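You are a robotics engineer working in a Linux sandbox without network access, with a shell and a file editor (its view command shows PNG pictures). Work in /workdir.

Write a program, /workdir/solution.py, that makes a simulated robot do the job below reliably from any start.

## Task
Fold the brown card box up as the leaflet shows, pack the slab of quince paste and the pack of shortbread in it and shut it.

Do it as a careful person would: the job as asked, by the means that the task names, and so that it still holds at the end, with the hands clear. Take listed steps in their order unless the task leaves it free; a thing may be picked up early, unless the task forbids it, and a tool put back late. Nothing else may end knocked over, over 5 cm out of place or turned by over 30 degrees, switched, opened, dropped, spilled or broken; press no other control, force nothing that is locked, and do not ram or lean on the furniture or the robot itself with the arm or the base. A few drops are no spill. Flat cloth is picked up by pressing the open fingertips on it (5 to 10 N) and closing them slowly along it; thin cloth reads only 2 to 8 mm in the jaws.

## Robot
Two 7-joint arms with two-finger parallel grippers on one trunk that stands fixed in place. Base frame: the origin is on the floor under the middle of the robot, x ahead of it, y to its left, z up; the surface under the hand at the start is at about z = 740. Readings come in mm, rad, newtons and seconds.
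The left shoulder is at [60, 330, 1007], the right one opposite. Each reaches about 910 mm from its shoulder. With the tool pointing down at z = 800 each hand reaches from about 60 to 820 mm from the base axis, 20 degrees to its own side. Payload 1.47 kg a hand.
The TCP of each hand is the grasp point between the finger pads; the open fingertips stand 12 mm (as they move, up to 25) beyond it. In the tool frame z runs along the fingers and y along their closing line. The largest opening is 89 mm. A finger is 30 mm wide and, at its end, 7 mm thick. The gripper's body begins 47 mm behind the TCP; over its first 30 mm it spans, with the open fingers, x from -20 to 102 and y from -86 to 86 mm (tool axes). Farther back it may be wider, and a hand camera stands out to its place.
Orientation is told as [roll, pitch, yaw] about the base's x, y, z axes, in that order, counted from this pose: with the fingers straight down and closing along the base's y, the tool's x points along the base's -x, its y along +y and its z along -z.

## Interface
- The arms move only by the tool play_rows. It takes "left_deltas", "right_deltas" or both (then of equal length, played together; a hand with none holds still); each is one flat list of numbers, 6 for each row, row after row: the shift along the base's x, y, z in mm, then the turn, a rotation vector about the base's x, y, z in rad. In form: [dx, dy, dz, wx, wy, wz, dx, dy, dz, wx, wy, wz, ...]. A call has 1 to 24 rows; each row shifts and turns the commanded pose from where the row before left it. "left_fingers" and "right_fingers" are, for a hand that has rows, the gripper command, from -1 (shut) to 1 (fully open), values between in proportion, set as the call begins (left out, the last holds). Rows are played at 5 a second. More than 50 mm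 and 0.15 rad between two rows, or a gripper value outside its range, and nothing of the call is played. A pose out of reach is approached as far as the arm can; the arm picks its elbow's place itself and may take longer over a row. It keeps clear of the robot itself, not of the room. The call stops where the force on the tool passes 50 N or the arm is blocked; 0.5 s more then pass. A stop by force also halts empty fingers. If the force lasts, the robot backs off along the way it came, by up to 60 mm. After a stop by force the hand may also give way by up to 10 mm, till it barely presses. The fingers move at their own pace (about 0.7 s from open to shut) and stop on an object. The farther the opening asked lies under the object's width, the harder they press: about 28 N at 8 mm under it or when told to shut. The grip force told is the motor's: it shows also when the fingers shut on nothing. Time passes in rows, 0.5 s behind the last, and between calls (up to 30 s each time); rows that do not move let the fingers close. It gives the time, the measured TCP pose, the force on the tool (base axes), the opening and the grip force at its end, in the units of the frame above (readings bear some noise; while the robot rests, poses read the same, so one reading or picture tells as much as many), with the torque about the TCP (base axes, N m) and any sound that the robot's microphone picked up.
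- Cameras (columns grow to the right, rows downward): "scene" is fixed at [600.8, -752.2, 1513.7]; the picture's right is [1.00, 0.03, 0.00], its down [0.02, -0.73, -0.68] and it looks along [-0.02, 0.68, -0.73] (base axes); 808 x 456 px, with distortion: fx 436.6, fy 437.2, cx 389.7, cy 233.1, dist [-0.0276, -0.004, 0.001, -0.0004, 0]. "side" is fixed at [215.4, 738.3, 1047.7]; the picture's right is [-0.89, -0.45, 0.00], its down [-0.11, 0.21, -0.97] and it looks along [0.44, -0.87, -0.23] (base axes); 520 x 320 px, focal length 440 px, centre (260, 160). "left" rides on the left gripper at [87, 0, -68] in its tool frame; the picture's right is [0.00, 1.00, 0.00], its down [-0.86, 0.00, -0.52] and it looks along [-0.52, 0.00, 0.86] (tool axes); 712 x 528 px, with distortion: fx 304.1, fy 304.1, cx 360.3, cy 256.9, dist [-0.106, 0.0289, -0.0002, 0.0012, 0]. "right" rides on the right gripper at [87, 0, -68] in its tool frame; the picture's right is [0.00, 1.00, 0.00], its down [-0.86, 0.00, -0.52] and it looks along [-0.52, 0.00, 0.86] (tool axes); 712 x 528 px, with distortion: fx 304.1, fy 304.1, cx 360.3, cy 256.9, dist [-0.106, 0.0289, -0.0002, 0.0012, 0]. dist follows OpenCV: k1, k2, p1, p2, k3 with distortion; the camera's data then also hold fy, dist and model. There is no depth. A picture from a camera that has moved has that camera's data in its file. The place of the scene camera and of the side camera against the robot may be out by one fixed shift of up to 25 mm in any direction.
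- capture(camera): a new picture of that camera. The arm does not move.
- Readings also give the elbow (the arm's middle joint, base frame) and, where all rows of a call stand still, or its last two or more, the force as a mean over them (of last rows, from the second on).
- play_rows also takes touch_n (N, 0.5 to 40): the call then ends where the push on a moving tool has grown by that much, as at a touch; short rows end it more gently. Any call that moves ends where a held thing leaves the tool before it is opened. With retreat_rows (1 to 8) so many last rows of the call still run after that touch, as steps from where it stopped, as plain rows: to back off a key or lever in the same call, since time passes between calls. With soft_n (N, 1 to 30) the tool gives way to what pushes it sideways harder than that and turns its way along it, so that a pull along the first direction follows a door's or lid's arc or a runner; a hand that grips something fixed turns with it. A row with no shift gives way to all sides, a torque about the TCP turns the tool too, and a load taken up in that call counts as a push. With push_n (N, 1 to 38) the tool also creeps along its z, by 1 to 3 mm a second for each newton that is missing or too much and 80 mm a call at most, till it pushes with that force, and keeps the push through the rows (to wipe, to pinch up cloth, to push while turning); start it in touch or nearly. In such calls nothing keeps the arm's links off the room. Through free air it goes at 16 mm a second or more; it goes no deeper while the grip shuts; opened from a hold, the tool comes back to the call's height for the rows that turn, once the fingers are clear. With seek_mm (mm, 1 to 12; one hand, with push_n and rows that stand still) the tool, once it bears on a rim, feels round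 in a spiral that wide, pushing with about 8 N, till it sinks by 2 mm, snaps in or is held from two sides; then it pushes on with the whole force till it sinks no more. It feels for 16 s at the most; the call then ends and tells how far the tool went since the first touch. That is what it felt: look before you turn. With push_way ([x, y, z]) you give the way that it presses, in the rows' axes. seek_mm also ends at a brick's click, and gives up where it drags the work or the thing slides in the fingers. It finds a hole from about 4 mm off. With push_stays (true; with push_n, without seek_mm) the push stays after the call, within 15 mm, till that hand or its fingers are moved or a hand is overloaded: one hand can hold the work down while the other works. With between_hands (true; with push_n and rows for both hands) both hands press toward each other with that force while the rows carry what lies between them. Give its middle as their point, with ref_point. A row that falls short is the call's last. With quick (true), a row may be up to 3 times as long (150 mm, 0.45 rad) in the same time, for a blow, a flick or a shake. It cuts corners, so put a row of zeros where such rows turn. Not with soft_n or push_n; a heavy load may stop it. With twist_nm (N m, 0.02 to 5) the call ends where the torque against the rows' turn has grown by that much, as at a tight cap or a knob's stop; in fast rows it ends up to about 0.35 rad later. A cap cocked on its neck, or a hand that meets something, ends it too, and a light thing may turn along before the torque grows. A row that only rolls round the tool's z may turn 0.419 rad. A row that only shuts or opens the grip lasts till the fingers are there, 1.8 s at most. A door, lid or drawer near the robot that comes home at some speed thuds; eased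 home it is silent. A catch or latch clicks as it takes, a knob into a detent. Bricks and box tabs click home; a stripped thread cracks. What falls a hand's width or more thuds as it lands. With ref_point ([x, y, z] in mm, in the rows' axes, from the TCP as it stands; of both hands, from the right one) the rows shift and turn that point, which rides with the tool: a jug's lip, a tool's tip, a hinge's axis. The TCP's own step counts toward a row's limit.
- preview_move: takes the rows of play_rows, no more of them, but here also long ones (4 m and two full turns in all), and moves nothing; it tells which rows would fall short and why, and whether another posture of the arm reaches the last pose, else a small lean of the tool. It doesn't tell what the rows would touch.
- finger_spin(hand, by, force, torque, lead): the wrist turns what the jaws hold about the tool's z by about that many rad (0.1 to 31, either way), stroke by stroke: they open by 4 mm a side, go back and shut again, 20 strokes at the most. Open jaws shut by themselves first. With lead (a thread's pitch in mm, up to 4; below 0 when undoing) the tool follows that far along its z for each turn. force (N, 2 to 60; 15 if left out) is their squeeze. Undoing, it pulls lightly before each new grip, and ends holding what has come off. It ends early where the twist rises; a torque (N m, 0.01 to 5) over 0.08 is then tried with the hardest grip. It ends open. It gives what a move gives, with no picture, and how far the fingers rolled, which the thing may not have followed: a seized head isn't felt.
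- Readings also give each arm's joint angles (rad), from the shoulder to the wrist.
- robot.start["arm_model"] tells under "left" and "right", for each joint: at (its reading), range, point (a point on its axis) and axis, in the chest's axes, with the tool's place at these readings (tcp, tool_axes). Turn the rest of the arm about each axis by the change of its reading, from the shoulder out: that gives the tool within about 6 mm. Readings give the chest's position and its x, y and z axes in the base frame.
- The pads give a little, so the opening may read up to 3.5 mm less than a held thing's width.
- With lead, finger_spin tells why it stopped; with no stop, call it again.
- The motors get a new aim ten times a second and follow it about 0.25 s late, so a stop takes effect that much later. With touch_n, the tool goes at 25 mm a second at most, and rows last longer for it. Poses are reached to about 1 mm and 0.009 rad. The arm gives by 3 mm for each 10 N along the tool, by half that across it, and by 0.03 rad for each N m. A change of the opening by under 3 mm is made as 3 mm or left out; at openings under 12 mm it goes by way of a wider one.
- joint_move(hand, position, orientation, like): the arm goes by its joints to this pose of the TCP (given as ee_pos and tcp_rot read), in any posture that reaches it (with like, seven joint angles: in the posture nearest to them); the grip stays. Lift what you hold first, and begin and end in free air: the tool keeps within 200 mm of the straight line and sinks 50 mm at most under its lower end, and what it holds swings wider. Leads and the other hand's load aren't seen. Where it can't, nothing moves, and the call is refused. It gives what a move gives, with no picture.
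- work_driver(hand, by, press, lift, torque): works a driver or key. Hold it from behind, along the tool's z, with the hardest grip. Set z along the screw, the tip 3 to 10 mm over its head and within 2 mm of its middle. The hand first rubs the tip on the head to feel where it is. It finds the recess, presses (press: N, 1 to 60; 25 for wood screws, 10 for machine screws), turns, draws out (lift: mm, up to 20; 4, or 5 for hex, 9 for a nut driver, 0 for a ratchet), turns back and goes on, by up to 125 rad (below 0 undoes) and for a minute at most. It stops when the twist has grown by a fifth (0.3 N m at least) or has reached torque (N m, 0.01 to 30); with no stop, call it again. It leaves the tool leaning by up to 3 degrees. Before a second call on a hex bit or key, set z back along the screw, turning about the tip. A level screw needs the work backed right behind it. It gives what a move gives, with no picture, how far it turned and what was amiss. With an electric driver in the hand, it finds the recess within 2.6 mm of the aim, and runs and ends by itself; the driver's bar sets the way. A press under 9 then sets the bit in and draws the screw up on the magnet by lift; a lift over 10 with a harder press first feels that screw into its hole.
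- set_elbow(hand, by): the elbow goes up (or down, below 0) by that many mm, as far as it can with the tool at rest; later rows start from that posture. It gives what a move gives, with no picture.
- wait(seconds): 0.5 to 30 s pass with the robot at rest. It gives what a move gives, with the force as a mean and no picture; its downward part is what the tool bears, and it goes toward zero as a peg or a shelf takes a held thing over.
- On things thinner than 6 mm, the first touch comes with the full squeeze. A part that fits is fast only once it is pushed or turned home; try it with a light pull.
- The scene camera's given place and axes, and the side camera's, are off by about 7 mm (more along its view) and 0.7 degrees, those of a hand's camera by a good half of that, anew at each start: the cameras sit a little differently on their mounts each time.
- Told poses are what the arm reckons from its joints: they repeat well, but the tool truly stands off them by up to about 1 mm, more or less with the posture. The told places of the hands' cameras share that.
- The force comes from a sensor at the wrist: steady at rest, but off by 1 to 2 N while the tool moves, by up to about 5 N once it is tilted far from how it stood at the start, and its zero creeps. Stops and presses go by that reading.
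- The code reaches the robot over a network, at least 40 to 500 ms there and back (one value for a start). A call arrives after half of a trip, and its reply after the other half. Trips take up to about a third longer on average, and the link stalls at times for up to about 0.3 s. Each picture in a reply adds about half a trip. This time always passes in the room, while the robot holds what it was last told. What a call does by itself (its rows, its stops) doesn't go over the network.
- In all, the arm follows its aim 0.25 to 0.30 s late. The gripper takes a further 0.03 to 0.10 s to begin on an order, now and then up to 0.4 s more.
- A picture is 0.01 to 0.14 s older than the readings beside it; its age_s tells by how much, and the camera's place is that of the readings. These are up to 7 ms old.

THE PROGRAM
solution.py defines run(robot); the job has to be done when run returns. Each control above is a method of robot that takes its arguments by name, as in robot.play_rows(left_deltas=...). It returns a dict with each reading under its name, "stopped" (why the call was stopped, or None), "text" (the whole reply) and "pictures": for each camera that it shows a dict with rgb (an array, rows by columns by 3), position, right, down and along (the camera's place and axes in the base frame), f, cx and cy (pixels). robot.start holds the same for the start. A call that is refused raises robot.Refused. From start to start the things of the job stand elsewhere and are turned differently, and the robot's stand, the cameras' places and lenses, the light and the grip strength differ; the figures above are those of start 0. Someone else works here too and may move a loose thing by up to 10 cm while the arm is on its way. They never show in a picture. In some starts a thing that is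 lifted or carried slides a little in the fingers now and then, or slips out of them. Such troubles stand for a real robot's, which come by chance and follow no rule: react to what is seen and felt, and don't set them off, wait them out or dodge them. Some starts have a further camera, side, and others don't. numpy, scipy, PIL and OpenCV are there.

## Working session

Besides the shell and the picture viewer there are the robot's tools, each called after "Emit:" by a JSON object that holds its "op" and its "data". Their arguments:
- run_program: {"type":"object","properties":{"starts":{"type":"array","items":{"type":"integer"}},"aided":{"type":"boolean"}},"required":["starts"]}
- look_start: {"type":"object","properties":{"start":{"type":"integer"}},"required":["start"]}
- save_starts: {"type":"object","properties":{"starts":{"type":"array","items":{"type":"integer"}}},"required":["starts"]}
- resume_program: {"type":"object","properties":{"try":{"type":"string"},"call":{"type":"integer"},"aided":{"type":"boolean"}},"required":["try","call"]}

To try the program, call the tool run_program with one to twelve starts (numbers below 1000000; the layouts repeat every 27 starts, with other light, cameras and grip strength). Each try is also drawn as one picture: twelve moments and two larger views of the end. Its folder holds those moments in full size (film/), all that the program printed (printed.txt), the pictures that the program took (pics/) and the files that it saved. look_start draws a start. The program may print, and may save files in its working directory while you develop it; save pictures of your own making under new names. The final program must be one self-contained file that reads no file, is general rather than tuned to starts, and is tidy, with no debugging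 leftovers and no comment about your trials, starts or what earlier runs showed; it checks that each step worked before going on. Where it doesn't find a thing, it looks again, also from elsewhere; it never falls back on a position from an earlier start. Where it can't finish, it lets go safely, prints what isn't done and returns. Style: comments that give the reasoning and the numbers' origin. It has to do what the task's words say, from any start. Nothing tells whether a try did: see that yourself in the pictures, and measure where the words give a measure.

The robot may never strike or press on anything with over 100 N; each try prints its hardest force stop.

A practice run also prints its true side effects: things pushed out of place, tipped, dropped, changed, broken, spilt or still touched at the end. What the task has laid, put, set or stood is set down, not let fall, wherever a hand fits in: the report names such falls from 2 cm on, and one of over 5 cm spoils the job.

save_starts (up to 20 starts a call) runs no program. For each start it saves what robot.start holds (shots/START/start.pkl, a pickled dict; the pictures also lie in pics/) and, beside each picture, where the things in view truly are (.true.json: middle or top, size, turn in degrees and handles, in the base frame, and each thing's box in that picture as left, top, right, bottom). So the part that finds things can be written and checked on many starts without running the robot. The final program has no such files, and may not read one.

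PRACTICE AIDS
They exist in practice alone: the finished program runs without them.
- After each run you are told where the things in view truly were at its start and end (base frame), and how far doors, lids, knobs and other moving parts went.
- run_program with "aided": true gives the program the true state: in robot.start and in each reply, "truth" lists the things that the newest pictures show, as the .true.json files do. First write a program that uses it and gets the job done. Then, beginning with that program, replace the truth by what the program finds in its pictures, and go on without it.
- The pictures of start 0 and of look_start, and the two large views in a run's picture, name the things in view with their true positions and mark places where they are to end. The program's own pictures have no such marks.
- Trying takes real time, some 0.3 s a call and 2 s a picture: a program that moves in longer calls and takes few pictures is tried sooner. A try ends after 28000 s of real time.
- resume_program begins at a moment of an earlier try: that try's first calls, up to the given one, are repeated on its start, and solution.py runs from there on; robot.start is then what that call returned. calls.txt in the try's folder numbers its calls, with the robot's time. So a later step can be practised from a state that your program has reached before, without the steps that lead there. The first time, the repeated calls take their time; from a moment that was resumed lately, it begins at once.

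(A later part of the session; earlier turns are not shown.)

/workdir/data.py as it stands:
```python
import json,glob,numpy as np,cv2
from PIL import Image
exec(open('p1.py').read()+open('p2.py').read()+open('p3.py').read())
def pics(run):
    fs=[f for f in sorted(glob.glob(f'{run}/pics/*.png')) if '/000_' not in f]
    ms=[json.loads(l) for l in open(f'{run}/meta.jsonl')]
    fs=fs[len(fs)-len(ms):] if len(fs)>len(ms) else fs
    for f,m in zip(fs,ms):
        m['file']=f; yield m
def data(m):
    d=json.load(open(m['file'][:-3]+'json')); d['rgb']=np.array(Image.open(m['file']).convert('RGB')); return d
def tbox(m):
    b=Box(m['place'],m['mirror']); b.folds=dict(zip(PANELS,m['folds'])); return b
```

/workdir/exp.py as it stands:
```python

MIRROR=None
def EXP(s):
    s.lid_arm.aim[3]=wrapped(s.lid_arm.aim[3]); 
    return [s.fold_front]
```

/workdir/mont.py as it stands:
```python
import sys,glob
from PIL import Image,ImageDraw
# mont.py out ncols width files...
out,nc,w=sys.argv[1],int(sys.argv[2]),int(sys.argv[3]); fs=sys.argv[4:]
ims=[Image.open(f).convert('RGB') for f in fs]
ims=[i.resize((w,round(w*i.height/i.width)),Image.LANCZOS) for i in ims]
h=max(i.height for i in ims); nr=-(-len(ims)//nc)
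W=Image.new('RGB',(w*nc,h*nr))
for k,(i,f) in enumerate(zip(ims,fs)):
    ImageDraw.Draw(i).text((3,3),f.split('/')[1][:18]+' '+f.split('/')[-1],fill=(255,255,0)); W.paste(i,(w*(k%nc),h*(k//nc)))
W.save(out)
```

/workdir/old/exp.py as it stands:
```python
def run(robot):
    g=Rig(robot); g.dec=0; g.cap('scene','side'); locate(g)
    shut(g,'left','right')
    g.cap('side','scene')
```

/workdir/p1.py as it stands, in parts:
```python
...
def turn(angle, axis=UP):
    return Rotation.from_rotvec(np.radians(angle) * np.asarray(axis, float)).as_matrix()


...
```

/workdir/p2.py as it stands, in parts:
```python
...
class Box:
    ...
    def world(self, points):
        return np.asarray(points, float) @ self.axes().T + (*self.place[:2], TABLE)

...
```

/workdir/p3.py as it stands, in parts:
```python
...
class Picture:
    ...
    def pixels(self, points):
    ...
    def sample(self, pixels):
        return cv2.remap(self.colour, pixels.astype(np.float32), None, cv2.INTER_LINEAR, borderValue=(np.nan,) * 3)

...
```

View /workdir/m.png

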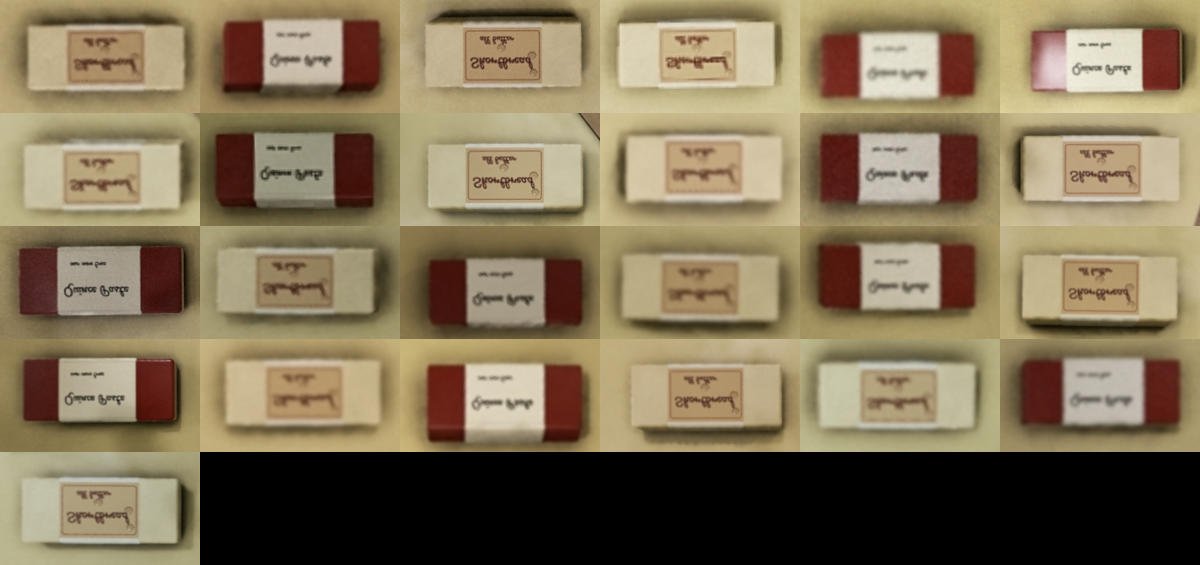

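```bash
cd /workdir && python - <<'E'
from data import *
# colours of the goods' regions, and of card, relative to the table
R={}
for run in sorted(glob.glob('runs/048_*')+glob.glob('runs/042_*')):
    for m in pics(run):
        for k,t in m['T'].items():
            if k[:4] in('slab','pack') and m['tag'] in('survey','slab') and (m['cam']=='left')==(k[0]=='p'):
                P=Picture(data(m)); a,b=np.meshgrid(np.arange(-90,90,1.),np.arange(-55,55,1.))
                v=P.sample(P.pixels(np.dstack([a,b,0*a])@turn(t['yaw']).T+(*t['centre'][:2],757)))
                ref=np.nanmedian(v[(abs(b)>45)|(abs(a)>82)],0)
                for n,msk in dict(label=(abs(a)<24)&(abs(b)<16),ends=(abs(a)>40)&(abs(a)<55)&(abs(b)<18),ring=(abs(b)>31)&(abs(b)<38)&(abs(a)<60)).items():
                    R.setdefault((k[:4],n),[]).append(np.nanmean(v[msk],0)-ref)
                R.setdefault('table',[]).append(ref)
        if m['tag']=='survey':
            P=Picture(data(m)); b=tbox(m); a,c=np.meshgrid(np.arange(-70,70,4.),np.arange(-70,280,4.))
            v=P.sample(P.pixels(b.world(np.dstack([a,c,0*a+3])))); w=P.sample(P.pixels(b.world(np.dstack([a/3+180,c,0*a]))))
            R.setdefault('card',[]).append(np.nanmedian((v).reshape(-1,3),0)); R.setdefault('card-table',[]).append(np.nanmedian((v).reshape(-1,3),0)-np.nanmedian(w.reshape(-1,3),0))
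for k,v in R.items(): print(k,len(v),np.round(np.nanmean(v,0),2),np.round(np.nanstd(v,0),2),np.round(np.nanmin(v,0),2),np.round(np.nanmax(v,0),2))
E
python mont.py m.png 5 390 $(ls runs/048_start24/pics/*.png | tail -n 25)
```

```text
('pack', 'label') 45 [ 0.11  0.   -0.26] [0.01 0.01 0.03] [ 0.1  -0.02 -0.33] [ 0.12  0.03 -0.22]
('pack', 'ends') 45 [-0.01  0.08  0.04] [0.01 0.03 0.07] [-0.02 -0.03 -0.1 ] [0.01 0.12 0.38]
('pack', 'ring') 45 [ 0.02 -0.04 -0.28] [0.01 0.03 0.18] [-0.   -0.11 -0.64] [0.03 0.02 0.38]
table 80 [ 0.08 -0.32  5.13] [0.03 0.05 0.14] [ 0.02 -0.4   4.77] [ 0.13 -0.23  5.38]
card 54 [ 0.19 -0.28  4.82] [0.03 0.03 0.13] [ 0.1  -0.32  4.53] [ 0.24 -0.21  5.15]
card-table 54 [ 0.12  0.03 -0.38] [0.02 0.04 0.05] [ 0.   -0.07 -0.5 ] [ 0.13  0.09 -0.3 ]
('slab', 'label') 35 [-0.06  0.25  0.1 ] [0.01 0.02 0.04] [-0.07  0.19 -0.01] [-0.03  0.28  0.18]
('slab', 'ends') 35 [ 0.81  0.1  -1.37] [0.12 0.05 0.22] [ 0.43  0.04 -1.59] [ 0.9   0.23 -0.61]
('slab', 'ring') 35 [ 0.04  0.01 -0.27] [0.04 0.02 0.11] [ 0.01 -0.02 -0.48] [ 0.14  0.04 -0.05]<stdin>:12: RuntimeWarning: Mean of empty slice
numpy/lib/_nanfunctions_impl.py:1216: RuntimeWarning: All-NaN slice encountered
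  return fnb._ureduce(a, func=_nanmedian, keepdims=keepdims,
```

View /workdir/m.png

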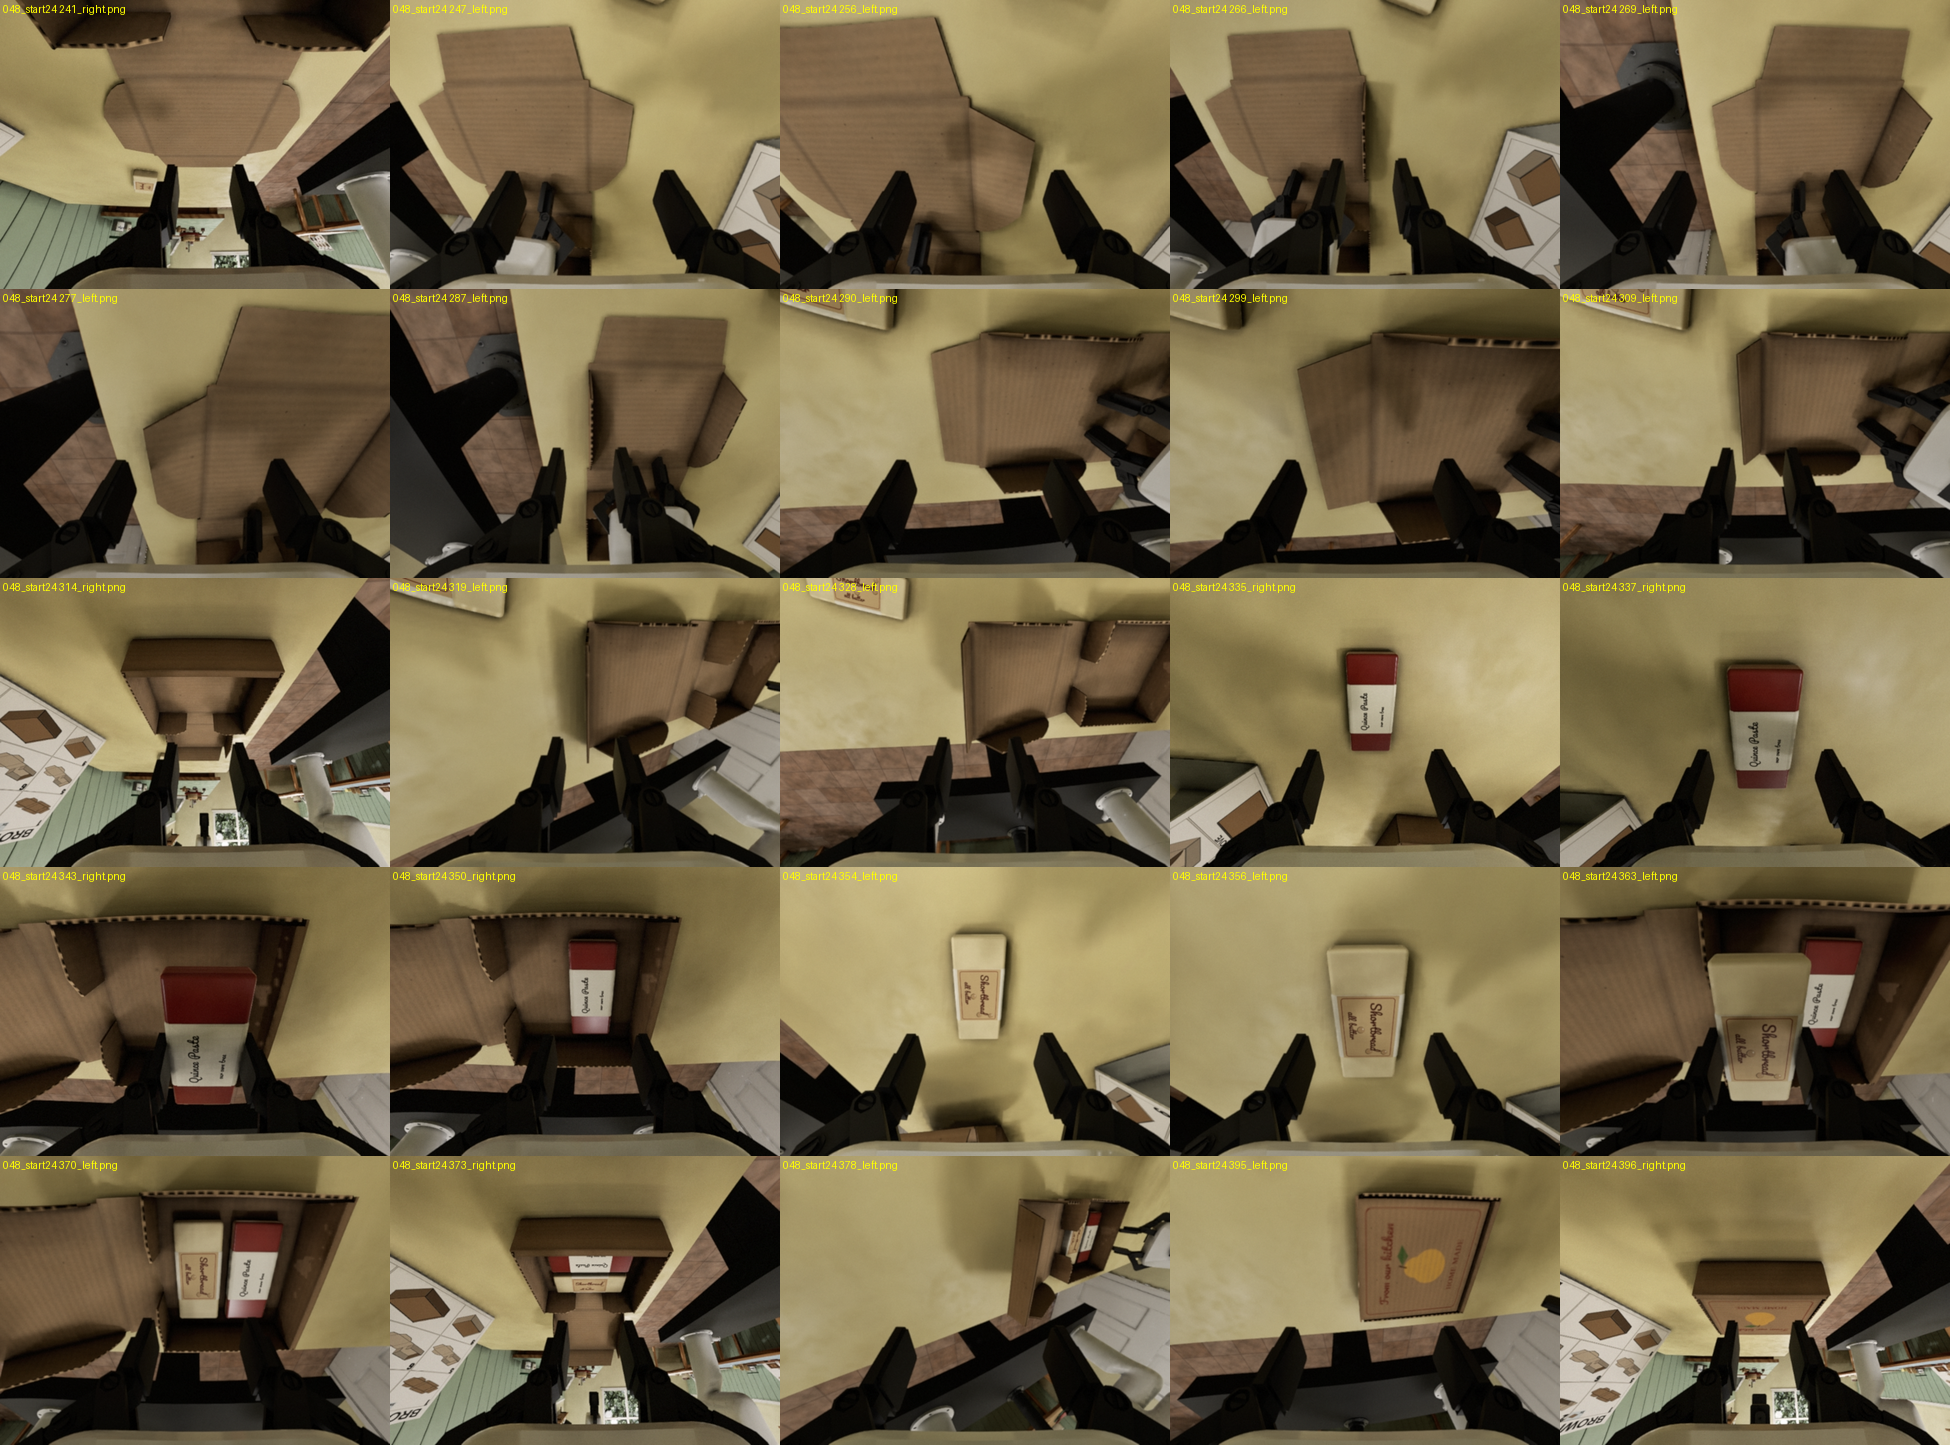

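```bash
cd /workdir && ls && wc -l p1.py p2.py p3.py p4.py dev.py exp.py data.py && cat p1.py p2.py
```

```text
__pycache__
data.py
dev.py
exp.py
geo.py
geom.py
kin.py
l.sh
last.sh
lay.py
lib.py
m.png
mk.sh
mont.py
old
p1.py
p2.py
p3.py
p4.py
pics
runs
shots
solution.py
start0
steps.py
summ.py
vis.py
  249 p1.py
  101 p2.py
   65 p3.py
  519 p4.py
  100 dev.py
    5 exp.py
   13 data.py
 1052 total
"""Fold the brown card box, pack the quince paste and the shortbread, shut the lid.

The flat blank is first slid to a place where both arms reach all of it. One hand then holds it
down while the other folds. The hand cameras follow the box with a model of its panels.

Lengths are in mm, forces in N, angles in degrees. A pose is (x, y, z, spin, lean x, lean y): the
place of the shut fingertips, the hand's turn about its own axis (0: camera on the far side), and
a level vector that tells how far, and which way, the hand's body leans from upright.
"""
import re

import cv2
import numpy as np
from scipy.spatial.transform import Rotation

TABLE = 740.0                       # height of the table top, as given
UP = np.array([0.0, 0.0, 1.0])
SHUT_TIP = 25.0                     # the shut fingertips stand this far beyond the TCP
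OPEN = 89.0                         # largest opening
FINGER_WIDE, FINGER_THICK = 30.0, 7.0


class Failed(Exception):
    """A step could not be done; the message says which."""


def vec(*values):
    return np.array(values, float)


def unit(vector):
    return vector / np.linalg.norm(vector)


def polar(angle):
    return vec(np.cos(np.radians(angle)), np.sin(np.radians(angle)))


def turn(angle, axis=UP):
    return Rotation.from_rotvec(np.radians(angle) * np.asarray(axis, float)).as_matrix()


def leaning(lean):
    """Rotation that tips the upright towards the level vector `lean`, by that vector's length."""
    return turn(1.0, (-lean[1], lean[0], 0.0))


def tool_axes(pose):
    return leaning(pose[4:]) @ turn(pose[3]) @ np.diag([1.0, -1.0, -1.0])


def shifted(pose, shift):
    return pose + np.r_[shift, 0.0, 0.0, 0.0]


def wrapped(angle, period=360.0):
    return (angle + period / 2) % period - period / 2


def tip_setback(width):
    """How far the fingertips stand behind their shut place: each swings on a link 55 mm long."""
    return 54.7 - np.sqrt(55.0 ** 2 - (width / 2 - 9.0) ** 2)


def hand_pose(point, spin, lean=(0.0, 0.0), width=0.0, offset=(0.0, 0.0)):
    """Pose that puts the fingertips' middle, or the place `offset` beside it, at `point`."""
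    return np.r_[np.asarray(point, float) - leaning(lean) @ vec(*offset, tip_setback(width)), spin, lean]


# ------------------------------------------------------------------------------------------------
# The arms

class Rig:
    """The robot with its newest readings; plays paths of poses as rows."""

    def __init__(self, robot):
        self.robot = robot
        self.reply = robot.start
        self.heard = ''
        self.left, self.right = Arm(self, 'left'), Arm(self, 'right')

    def call(self, control, **arguments):
        reply = getattr(self.robot, control)(**arguments)
        if control != 'capture':        # a picture comes without readings
            self.reply = reply
        self.heard += reply.get('heard') or ''
        return reply

    def wait(self, seconds):
        self.call('wait', seconds=seconds)

    def play(self, paths, widths=None, carrying=False, **options):
        """Play one list of poses for each arm. Returns None, or 'touch', 'slip' or 'blocked'."""
        count = max(len(path) for path in paths.values())
        paths = {arm: list(path) + [path[-1]] * (count - len(path)) for arm, path in paths.items()}
        for arm, width in (widths or {}).items():
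            options[arm.name + '_fingers'] = float(np.clip(2 * width / OPEN - 1, -1, 1))
        done = 0
        while done < count:
            rows = {arm.name + '_deltas': arm.rows(path[done:done + 24]) for arm, path in paths.items()}
            stopped = self.call('play_rows', **rows, **options)['stopped']
            for arm in paths:
                arm.catch_up(stopped or 'out of reach' in self.reply['text'])
            if not stopped:
                done += 24
            elif 'as was asked' in stopped:
                return 'touch'
            elif 'held thing left' not in stopped:
                return 'blocked'
            elif carrying:
                return 'slip'
            else:
                # Leaving card that the fingers only pressed on is told as a slip too: go on.
                row = re.search(r'row (\d+)', stopped)
                done += max(1, int(row.group(1)) - 1) if row else 1
                done = min(done, count - 1) if count > 1 else done
        return None


class Arm:
    """One arm. `aim` is the commanded pose, which under load is not where the hand stands."""

    def __init__(self, rig, name):
        self.rig, self.name = rig, name
        self.side = 1.0 if name == 'left' else -1.0
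        self.model = rig.robot.start['arm_model'][name]
        self.shoulder = vec(*self.model['point'][0][:2])
        self.zero = np.zeros(3)
        self.press = 0.0        # the force with which the hand is to hold the box down
        self.aim = np.zeros(6)
        self.aim = self.pose()

    def read(self, key):
        return np.array(self.rig.reply[f'{self.name}_{key}'], float)

    def force(self):
        return self.read('ft_force') - self.zero

    def tare(self):
        """In free air: take the force reading as zero, and the aim as reached."""
        self.zero = self.read('ft_force')
        self.aim = self.pose()

    def pose(self):
        axes = Rotation.from_euler('xyz', self.read('tcp_rot')).as_matrix() @ np.diag([-1.0, 1.0, -1.0])
        up = -axes[:, 2]
        lean = np.degrees(up[:2] / np.sinc(np.arccos(min(up[2], 1.0)) / np.pi))
        ahead = leaning(lean).T @ axes[:, 0]
        spin = self.aim[3] + wrapped(np.degrees(np.arctan2(ahead[1], ahead[0])) - self.aim[3])
        return np.r_[self.read('ee_pos') - SHUT_TIP * up, spin, lean]

    def compliance(self):
        """How far the fingertips give per newton, as a matrix: soft joints, and a soft hand."""
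        axes, points, frame, origin = [], [], np.eye(3), np.zeros(3)
        changes = np.degrees(self.read('joint angles') - self.model['at'])
        for axis, point, change in zip(self.model['axis'], self.model['point'], changes):
            axes.append(frame @ axis)
            points.append(frame @ point + origin)
            frame = turn(change, axes[-1]) @ frame
            origin = points[-1] - frame @ point
        along = tool_axes(self.aim)[:, 2]
        levers = np.cross(axes, frame @ self.model['tcp'] + origin + 20 * along - np.array(points))
        # Fitted to how the hand gives way when it pushes on the table; the outer joints are softer.
        joints = 0.82e-6 * vec(1, 1, 1.5, 1.5, 1.5, 1.9, 1.9)
        return (levers.T * joints) @ levers + 0.17 * np.eye(3) + 0.13 * np.outer(along, along)

    def rows(self, path):
        deltas = []
        for pose in path:
            before, after = tool_axes(self.aim), tool_axes(pose)
            deltas += list(pose[:3] - self.aim[:3] - SHUT_TIP * (after - before)[:, 2])
            deltas += list(Rotation.from_matrix(after @ before.T).as_rotvec())
            self.aim = np.array(pose, float)
        return [float(delta) for delta in deltas]

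    def catch_up(self, stopped):
        """Rows are relative, so errors add up: in free air the measured pose corrects the aim."""
        if stopped:
            self.aim = self.pose()
        elif np.linalg.norm(self.force()) < 1.5:
            self.aim = self.aim + 0.6 * (self.pose() - self.aim)

    def reckon_aim(self):
        """After a force-led push the aim lies beyond the hand by what the arm gives."""
        self.aim[:3] = self.pose()[:3] - self.compliance() @ self.force()

    def path(self, *poses, step=30.0, swing=7.0):
        """Straight lines through the poses, in rows of at most `step` mm and `swing` degrees."""
        rows, start = [], self.aim
        for pose in poses:
            change = pose - start
            count = int(max(1, np.ceil(np.linalg.norm(change[:3]) / step), np.ceil(np.linalg.norm(change[3:]) / swing)))
            rows += [start + change * (row + 1) / count for row in range(count)]
            start = pose
        return rows

    def attempt(self, *poses, step=30.0, swing=7.0, width=None, **options):
        widths = None if width is None else {self: width}
        return self.rig.play({self: self.path(*poses, step=step, swing=swing)}, widths, **options)

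    def move(self, *poses, **options):
        if self.attempt(*poses, **options) == 'blocked':
            raise Failed(f'the {self.name} hand was blocked')

    def touch(self, pose, force=2.0, step=2.0):
        """Go slowly towards the pose; True if the hand met something on the way."""
        return self.attempt(pose, step=step, touch_n=force) is not None

    def travel(self, pose, height, width=None):
        """Go to a pose by way of a safe height over the table."""
        over = [np.r_[p[:2], max(p[2], TABLE + height), p[3:]] for p in (self.aim, pose)]
        self.move(*over, pose, step=40, swing=8, width=width)
        self.tare()

    def push(self, way, force, poses=None, rows=5, **options):
        """Creep along `way` till the push is `force`, and keep it so through the poses."""
        self.move(*(poses or [self.aim] * rows), push_n=float(force), push_way=[float(x) for x in way], **options)
        self.reckon_aim()

    def load(self, reaction, rows=7, **options):
        """Build up a force on the hand; creeping the way the arm gives keeps side forces out."""
        way = -unit(self.compliance() @ reaction)
        self.push(way, -reaction @ way, rows=rows, **options)

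    def let_off(self, shift):
        """Take the load off where the hand stands, so that it drags nothing along; then leave."""
        self.reckon_aim()
        here = np.r_[self.pose()[:3], self.aim[3:]]
        self.move(*self.path(here, step=8), shifted(here, shift), step=15)
        self.tare()

    def lean_to_reach(self, point):
        """Upright, the hand reaches 725 mm from the shoulder; each degree of lean adds 4 mm."""
        out = np.asarray(point[:2]) - self.shoulder
        return -unit(out) * np.clip((np.linalg.norm(out) - 690) / 4, 0, 40)

    def unwind(self, pose):
        """Go by the joints into a posture with the elbow up and the wrist in mid range."""
        axes = tool_axes(pose)
        reply = self.rig.call(
            'joint_move', hand=self.name, position=[float(x) for x in pose[:3] - SHUT_TIP * axes[:, 2]],
            orientation=[float(x) for x in Rotation.from_matrix(axes @ np.diag([-1.0, 1.0, -1.0])).as_euler('xyz')],
            like=[0.0, 0.2, 0.3, 1.6, 0.0, 1.3, 0.1])
        self.aim = np.array(pose, float)
        self.tare()
        if reply['stopped']:
            raise Failed(f'the {self.name} arm was blocked')


# ------------------------------------------------------------------------------------------------
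# The things. Box axes: origin under the middle of the base, u across the blank and away from the
# robot, v along it towards the lid, z up. The sizes are measured from pictures of the flat blank.

CARD = 3.0              # thickness
HALF = 86.6             # from the middle of the base to its four creases
WALL = 54.9             # height of the walls between creases
RIM = WALL + CARD       # height of the folded front wall's top
EAR_HINGE = 83.2        # v of the creases between the sides and their ears
LID_HALF = 82.0         # u of the wings' creases
LID = 163.1             # from the lid's crease to the flap's
LID_END = HALF + WALL + LID
WING, FLAP = 43.0, 46.4
INNER_HINGE, INNER_END = 148.6, 200.2   # -v of the inner wall's crease and of its edge
SLAB = vec(125.0, 52.0, 17.0)           # both goods


def both_sides(half):
    return half + [(-u, v) for u, v in half[::-1]]


def make_panels():
    """name: (parent, point on the crease, way out from the crease, outline), all as it lies flat."""
    top = HALF + WALL
    panels = {
        'base': (None, (0, 0), (0, 1), both_sides([(HALF, -HALF), (HALF, HALF)])),
        'front': ('base', (0, -HALF), (0, -1), both_sides([(HALF, -top), (HALF, -HALF)])),
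        'top': ('front', (0, -top), (0, -1), both_sides([(82, -INNER_HINGE), (82, -top)])),
        'inner': ('top', (0, -INNER_HINGE), (0, -1), both_sides([(79, -INNER_END), (82, -INNER_HINGE)])),
        'back': ('base', (0, HALF), (0, 1), both_sides([(HALF, HALF), (HALF, top)])),
        'lid': ('back', (0, top), (0, 1), both_sides([(LID_HALF, top), (LID_HALF, LID_END)])),
        'flap': ('lid', (0, LID_END), (0, 1), both_sides([(77, LID_END), (65, LID_END + FLAP)])),
    }
    side = vec((HALF, -EAR_HINGE), (top, -EAR_HINGE), (top, EAR_HINGE), (HALF, EAR_HINGE))
    ear = vec((89, EAR_HINGE), (140, EAR_HINGE), (140, 123), (130, 142), (89, 142))
    wing = vec((82, 148), (92, 155), (108, 174), (125, 200), (125, 281), (82, 298))
    for su in (-1, 1):
        panels['side', su] = ('base', (su * HALF, 0), (su, 0), side * (su, 1))
        panels['wing', su] = ('lid', (su * LID_HALF, 0), (su, 0), wing * (su, 1))
        for sv in (-1, 1):
            panels['ear', su, sv] = (('side', su), (0, sv * EAR_HINGE), (0, sv), ear * (su, sv))
    return {name: (parent, vec(*at, 0), vec(*out, 0), np.c_[outline, np.zeros(len(outline))])
            for name, (parent, at, out, outline) in panels.items()}


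PANELS = make_panels()


class Box:
    """Where the box lies and how far each crease is folded.

    The blank is the same on both sides of its long axis. So where the lid points to the robot's
    right, the box axes are simply mirrored (`mirror` is -1) and the hands swap their parts.
    """

    def __init__(self, place=(0.0, 0.0, 0.0), mirror=1.0):
        self.place = vec(*place)    # x, y, yaw
        self.mirror = mirror
        self.folds = dict.fromkeys(PANELS, 0.0)

    def axes(self):
        return turn(self.place[2]) * (1.0, self.mirror, 1.0)

    def world(self, points):
        return np.asarray(points, float) @ self.axes().T + (*self.place[:2], TABLE)

    def pose(self, point, spin, lean=(0.0, 0.0), width=0.0, offset=(0.0, 0.0)):
        """As hand_pose, with everything given in box axes."""
        pose = hand_pose(point, spin, lean, width, offset)
        return np.r_[self.world(pose[:3]), self.mirror * spin + self.place[2], self.axes()[:2, :2] @ pose[4:]]

    def frames(self):
        """For each panel the rotation and shift that take its flat mid-plane to box axes."""
        frames = {None: (np.eye(3), CARD / 2 * UP)}
        for name, (parent, at, out, _) in PANELS.items():
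            rotation, shift = frames[parent]
            fold = turn(self.folds[name], np.cross(out, UP))
            frames[name] = (rotation @ fold, shift + rotation @ (at - fold @ at))
        return frames

    def outlines(self):
        frames = self.frames()
        return [self.world(panel[3] @ frames[name][0].T + frames[name][1]) for name, panel in PANELS.items()]


class Slab:
    """One of the goods: its name, its place (x, y, yaw) and the height of what it lies on."""

    def __init__(self, name):
        self.name = name
        self.place = None
        self.floor = 0.0

    def point(self, height, along=0.0):
        return np.r_[self.place[:2] + along * polar(self.place[2]), TABLE + self.floor + height]

    def outlines(self):
        corners = vec((1, 1, 0), (-1, 1, 0), (-1, -1, 0), (1, -1, 0)) * SLAB / 2
        return [corners @ turn(self.place[2]).T + self.point(SLAB[2])]
```

```bash
cd /workdir && cat p3.py dev.py exp.py data.py
```

```text
# ------------------------------------------------------------------------------------------------
# Seeing

CELL = 4.0                                  # the table is mapped from above in cells of this size
MAP_X, MAP_Y = np.meshgrid(np.arange(200, 1050, CELL), np.arange(-850, 850, CELL), indexing='ij')


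def painted(outlines):
    """The map's cells that these outlines cover."""
    mask = np.zeros(MAP_X.shape, np.uint8)
    for outline in outlines:
        cells = (outline[:, 1::-1] - (MAP_Y[0, 0], MAP_X[0, 0])) / CELL
        cv2.fillConvexPoly(mask, np.round(cells * 16).astype(np.int32), 1, cv2.LINE_8, 4)
    return mask > 0


def distance_to(mask):
    return CELL * cv2.distanceTransform((~mask).astype(np.uint8), cv2.DIST_L2, 5)


class Picture:
    def __init__(self, data):
        self.data = data
        self.position = vec(*data['position'])
        self.axes = np.array([data['right'], data['down'], data['along']], float).T
        logs = np.log(cv2.GaussianBlur(data['rgb'].astype(np.float32), (0, 0), 0.8) + 8)
        self.colour = np.dstack([logs[..., 0] - logs[..., 1], logs[..., 2] - logs[..., 1], logs[..., 1]])

    def pixels(self, points):
        seen = (points - self.position) @ self.axes
        depth = np.maximum(seen[..., 2], 1e-3)
        x, y = np.clip(seen[..., 0] / depth, -3, 3), np.clip(seen[..., 1] / depth, -3, 3)
        k1, k2, p1, p2, k3 = self.data.get('dist', np.zeros(5))
        r = x * x + y * y
        gain = 1 + r * (k1 + r * (k2 + r * k3))
        x, y = x * gain + 2 * p1 * x * y + p2 * (r + 2 * x * x), y * gain + p1 * (r + 2 * y * y) + 2 * p2 * x * y
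        return np.stack([self.data['cx'] + self.data['f'] * x, self.data['cy'] + self.data.get('fy', self.data['f']) * y], -1)

    def sample(self, pixels):
        return cv2.remap(self.colour, pixels.astype(np.float32), None, cv2.INTER_LINEAR, borderValue=(np.nan,) * 3)

    def from_above(self, height):
        view = self.sample(self.pixels(np.dstack([MAP_X, MAP_Y, np.full(MAP_X.shape, TABLE + height)])))
        middle = view[(MAP_X > 500) & (MAP_X < 750) & (abs(MAP_Y) < 550)]
        middle = middle[middle[:, 1] < -0.12]
        yellow = middle[:, 2] - 4 * middle[:, 0]
        return view - np.median(middle[yellow > np.median(yellow)], 0)


class Eyes:
    def __init__(self, rig):
        self.rig = rig

    def take(self, arm):
        return Picture(self.rig.call('capture', camera=arm.name)['pictures'][arm.name])

    def bare_table(self, pictures):
        views = [p.from_above(0) for p in pictures]
        return np.any([(v[..., 0] + 0.5 * v[..., 1] < 0.09) & (abs(v[..., 1]) < 0.15) & (v[..., 2] > -0.9) for v in views], 0)

    def table_edge(self, bare):
        bare = cv2.morphologyEx(bare.astype(np.uint8), cv2.MORPH_OPEN, np.ones((7, 3)))[:, abs(MAP_Y[0]) < 500]
        return float(np.median(MAP_X[bare.argmax(0)[bare.any(0)], 0])) - CELL / 2


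# ---- development only
import json,sys,traceback
LOG=open('log.txt','w'); META=open('meta.jsonl','w')
def log(*a): print(*a,file=LOG,flush=True)
I=lambda a,d=0:' '.join(f'{x:.{d}f}' for x in a)
def tname(name,m):
    if isinstance(name,str): return {'base':'','front':'front wall','top':'wall top','inner':'inner wall','back':'back wall','lid':'lid','flap':'lid flap'}[name]
    lr='right' if name[1]*m>0 else 'left'
    return lr+{'side':' side','wing':' lid wing','ear':(' back ear' if name[-1]>0 else ' front ear')}[name[0]]
def short(n): return n[:2].upper() if isinstance(n,str) else n[0][0].upper()+'nf'[n[1]>0]+('FB'[n[2]>0] if len(n)>2 else '')
class Truth:
    def __init__(s): s.T={}; s.fresh=set(); s.box=Box(); s.first=True
    def note(s,r):
        t=r.get('truth')
        if not t: return
        t={x['name'].replace('brown card box','').strip():x for x in (t['things'] if isinstance(t,dict) else t)}
        s.T.update(t); s.fresh=set(t)
        if '' not in t: return
        c=vec(*t['']['centre'][:2])
        if s.first:
            k=[k for k in('back wall','lid','front wall','left back ear','right back ear') if k in t]
            if not k: return
            s.box.mirror=float(np.sign((t[k[0]]['pivot'][1]-c[1])*(-1 if k[0]=='front wall' else 1))); s.first=False
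        m=s.box.mirror
        for n in PANELS:
            if n!='base' and tname(n,m) in t: s.box.folds[n]=t[tname(n,m)]['now']
        fr=s.box.frames(); P=[0j]; Q=[complex(*c)]
        for n,(par,at,out,ol) in PANELS.items():
            if n!='base' and tname(n,m) in t and (par=='base' or abs(s.box.folds['back'])<1 and abs(s.box.folds['lid'])<1 and n in('lid','flap')):
                p=fr[par][0]@at+fr[par][1]; P.append(complex(p[0],m*p[1])); Q.append(complex(*t[tname(n,m)]['pivot'][:2]))
        P,Q=np.array(P),np.array(Q); y0=wrapped(t['']['yaw'],90) if abs(wrapped(t['']['yaw'],90))<35 or len(P)<2 else None
        z=((Q-Q.mean())*np.conj(P-P.mean())).sum()
        if y0 is not None: z+=1e4*np.exp(1j*np.radians(y0))
        o=Q.mean()-P.mean()*z/abs(z); s.box.place=vec(o.real,o.imag,np.degrees(np.angle(z)))
    def line(s):
        return f"| {I(s.box.place)} t{s.T['']['tilt']} "+' '.join(f"{short(n)}{'=' if tname(n,s.box.mirror) in s.fresh else '?'}{a:.0f}" for n,a in s.box.folds.items() if abs(a)>2.4) if '' in s.T else ''
TR=Truth()
class DevRig(Rig):
    n=0; job=None; prev=''
    def call(s,control,**a):
        r=super().call(control,**a); s.n+=1; TR.note(r)
        if control=='capture':
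            print(json.dumps(dict(n=s.n,cam=a['camera'],tag=s.tag,place=TR.box.place.tolist(),mirror=TR.box.mirror,folds=list(TR.box.folds.values()),T={k:v for k,v in TR.T.items() if k in TR.fresh and 'moves' not in v},
                est=s.job.box.place.tolist(),estfolds=list(s.job.box.folds.values()),arms={x.name:[x.pose().tolist(),float(x.read('width'))] for x in(s.left,s.right)})),file=META,flush=True)
            return r
        f=sys._getframe(1); who=[]
        while f and len(who)<1:
            if isinstance(f.f_locals.get('self'),Job): who.append(f'{f.f_code.co_name}:{f.f_lineno}')
            f=f.f_back
        b=s.job.box; B=b.axes(); out=[]
        for x in(s.left,s.right):
            F=x.force()@B; h='H' if x is s.job.lid_arm else 'F' if x is s.job.front_arm else x.name[0]
            if x.name+'_deltas' in a or a.get('hand')==x.name: out.append(f"{h}({I((x.pose()[:3]-b.world((0,0,0)))@B)}) f({I(F)}) w{x.read('width'):.0f}")
            elif np.linalg.norm(F)>1.5: out.append(f"{h}f({I(F)})")
        extra=[l[:130] for l in r['text'].split('\n') if not re.match(r'(time|chest|truth|stop|(left|right)(_| joints allow))',l)]
        st=r['stopped']; t=TR.line(); t,s.prev=('' if t==s.prev else t),t
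        log(s.n,*who,*out,*extra,'' if not st else 'TOUCH' if 'as was asked' in st else 'LEFT' if 'held thing left' in st else 'STOP '+st[:120],t)
        return r
    tag=''
Rig=DevRig
class Aided(Job):
    def truth_box(s):
        s.box.place=TR.box.place.copy(); s.box.mirror=TR.box.mirror
    def truth_slab(s,slab):
        if slab.name in TR.fresh:
            t=TR.T[slab.name]; slab.place=vec(*t['centre'][:2],t['yaw']); slab.floor=round(t['centre'][2]-748.5); return True
    def survey(s,arms=None):
        P=[]
        for arm in arms or (s.rig.left,s.rig.right):
            s.rig.tag='survey'; P.append(s.eyes.take(arm)); s.truth_box()
            for g in s.goods: s.truth_slab(g)
        if not arms:
            s.bare=s.eyes.bare_table(P)
            if s.edge is None: s.edge=s.eyes.table_edge(s.bare)
        log('   survey',s.edge,I(s.box.place),s.box.mirror,*[g.place for g in s.goods])
    def survey_near(s): s.truth_box()
    def look(s,arm,tag):
        s.rig.tag=tag; s.eyes.take(arm); s.truth_box(); t=TR.line(); log('   look',tag,t); s.rig.prev=t
    def look_at_slab(s,arm,slab):
        s.rig.tag='slab'; s.eyes.take(arm); ok=s.truth_slab(slab); log('   slab',slab.name,ok,slab.place); return ok
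ARM_MODEL={'left': {'at': [0.0127, 0.2234, 0.3046, 1.746, -0.0714, 1.1839, -2.8042], 'point': [[60.0, 330.0, 0.0], [60.0, 330.0, 0.0], [124.9, 329.2, 285.7], [173.5, 312.8, 274.6], [502.2, 203.4, 216.7], [502.2, 203.4, 216.7], [573.8, 178.3, 119.6]], 'axis': [[0.0, 0.0, -1.0], [0.0127, 0.9999, 0.0], [-0.2215, 0.0028, -0.9751], [0.3046, 0.9502, -0.0665], [-0.8736, 0.3064, 0.3781], [0.3309, 0.9437, -0.0004], [0.001, 0.0001, 1.0]], 'tcp': [573.6, 178.3, -30.2]}, 'right': {'at': [-1.121, 0.5714, 1.5563, 1.7996, -0.584, 1.3706, -2.5779], 'point': [[60.0, -330.0, 0.0], [60.0, -330.0, 0.0], [128.9, -472.7, 246.5], [176.4, -450.4, 246.0], [494.0, -300.6, 241.4], [494.0, -300.6, 241.4], [558.3, -260.0, 144.4]], 'axis': [[0.0, 0.0, 1.0], [0.9006, 0.4347, 0.0], [0.2351, -0.487, 0.8412], [-0.3525, 0.7638, 0.5407], [0.8288, 0.5231, -0.1985], [-0.5337, 0.8457, 0.0003], [0.0001, 0.0005, -1.0]], 'tcp': [558.3, -259.9, -5.3]}}
EXP=None
def run(robot):
    resumed=robot.start['time']>1
    if resumed:
        robot.start.setdefault('arm_model',ARM_MODEL); TR.first=False
        t=robot.start['truth']; t=t['things'] if isinstance(t,dict) else t
        MIRROR=TR.box.mirror=-float(np.sign([x for x in t if x['name']=='brown card box'][0]['centre'][1]))
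    TR.note(robot.start); job=Aided(robot); job.rig.job=job
    if resumed:
        arms=job.rig.left,job.rig.right; job.front_arm,job.lid_arm=arms[::-1] if MIRROR>0 else arms
        job.truth_box(); job.box.folds.update(TR.box.folds); job.edge=job.box.place[0]-108
        for g in job.goods: job.truth_slab(g)
        for a in arms: a.reckon_aim()
    try:
        for step in (EXP(job) if resumed else job.steps()):
            log('==',step.__name__,job.rig.n,f"{job.rig.reply['time']:.0f}s"); step()
        log('DONE',TR.line(),[(TR.T[g.name]['centre'],TR.T[g.name]['yaw']) for g in job.goods])
    except Exception as e:
        log('FAILED',traceback.format_exc()[-500:] if not isinstance(e,Failed) else e)

MIRROR=None
def EXP(s):
    s.lid_arm.aim[3]=wrapped(s.lid_arm.aim[3]); 
    return [s.fold_front]
import json,glob,numpy as np,cv2
from PIL import Image
exec(open('p1.py').read()+open('p2.py').read()+open('p3.py').read())
def pics(run):
    fs=[f for f in sorted(glob.glob(f'{run}/pics/*.png')) if '/000_' not in f]
    ms=[json.loads(l) for l in open(f'{run}/meta.jsonl')]
    fs=fs[len(fs)-len(ms):] if len(fs)>len(ms) else fs
    for f,m in zip(fs,ms):
        m['file']=f; yield m
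def data(m):
    d=json.load(open(m['file'][:-3]+'json')); d['rgb']=np.array(Image.open(m['file']).convert('RGB')); return d
def tbox(m):
    b=Box(m['place'],m['mirror']); b.folds=dict(zip(PANELS,m['folds'])); return b
```

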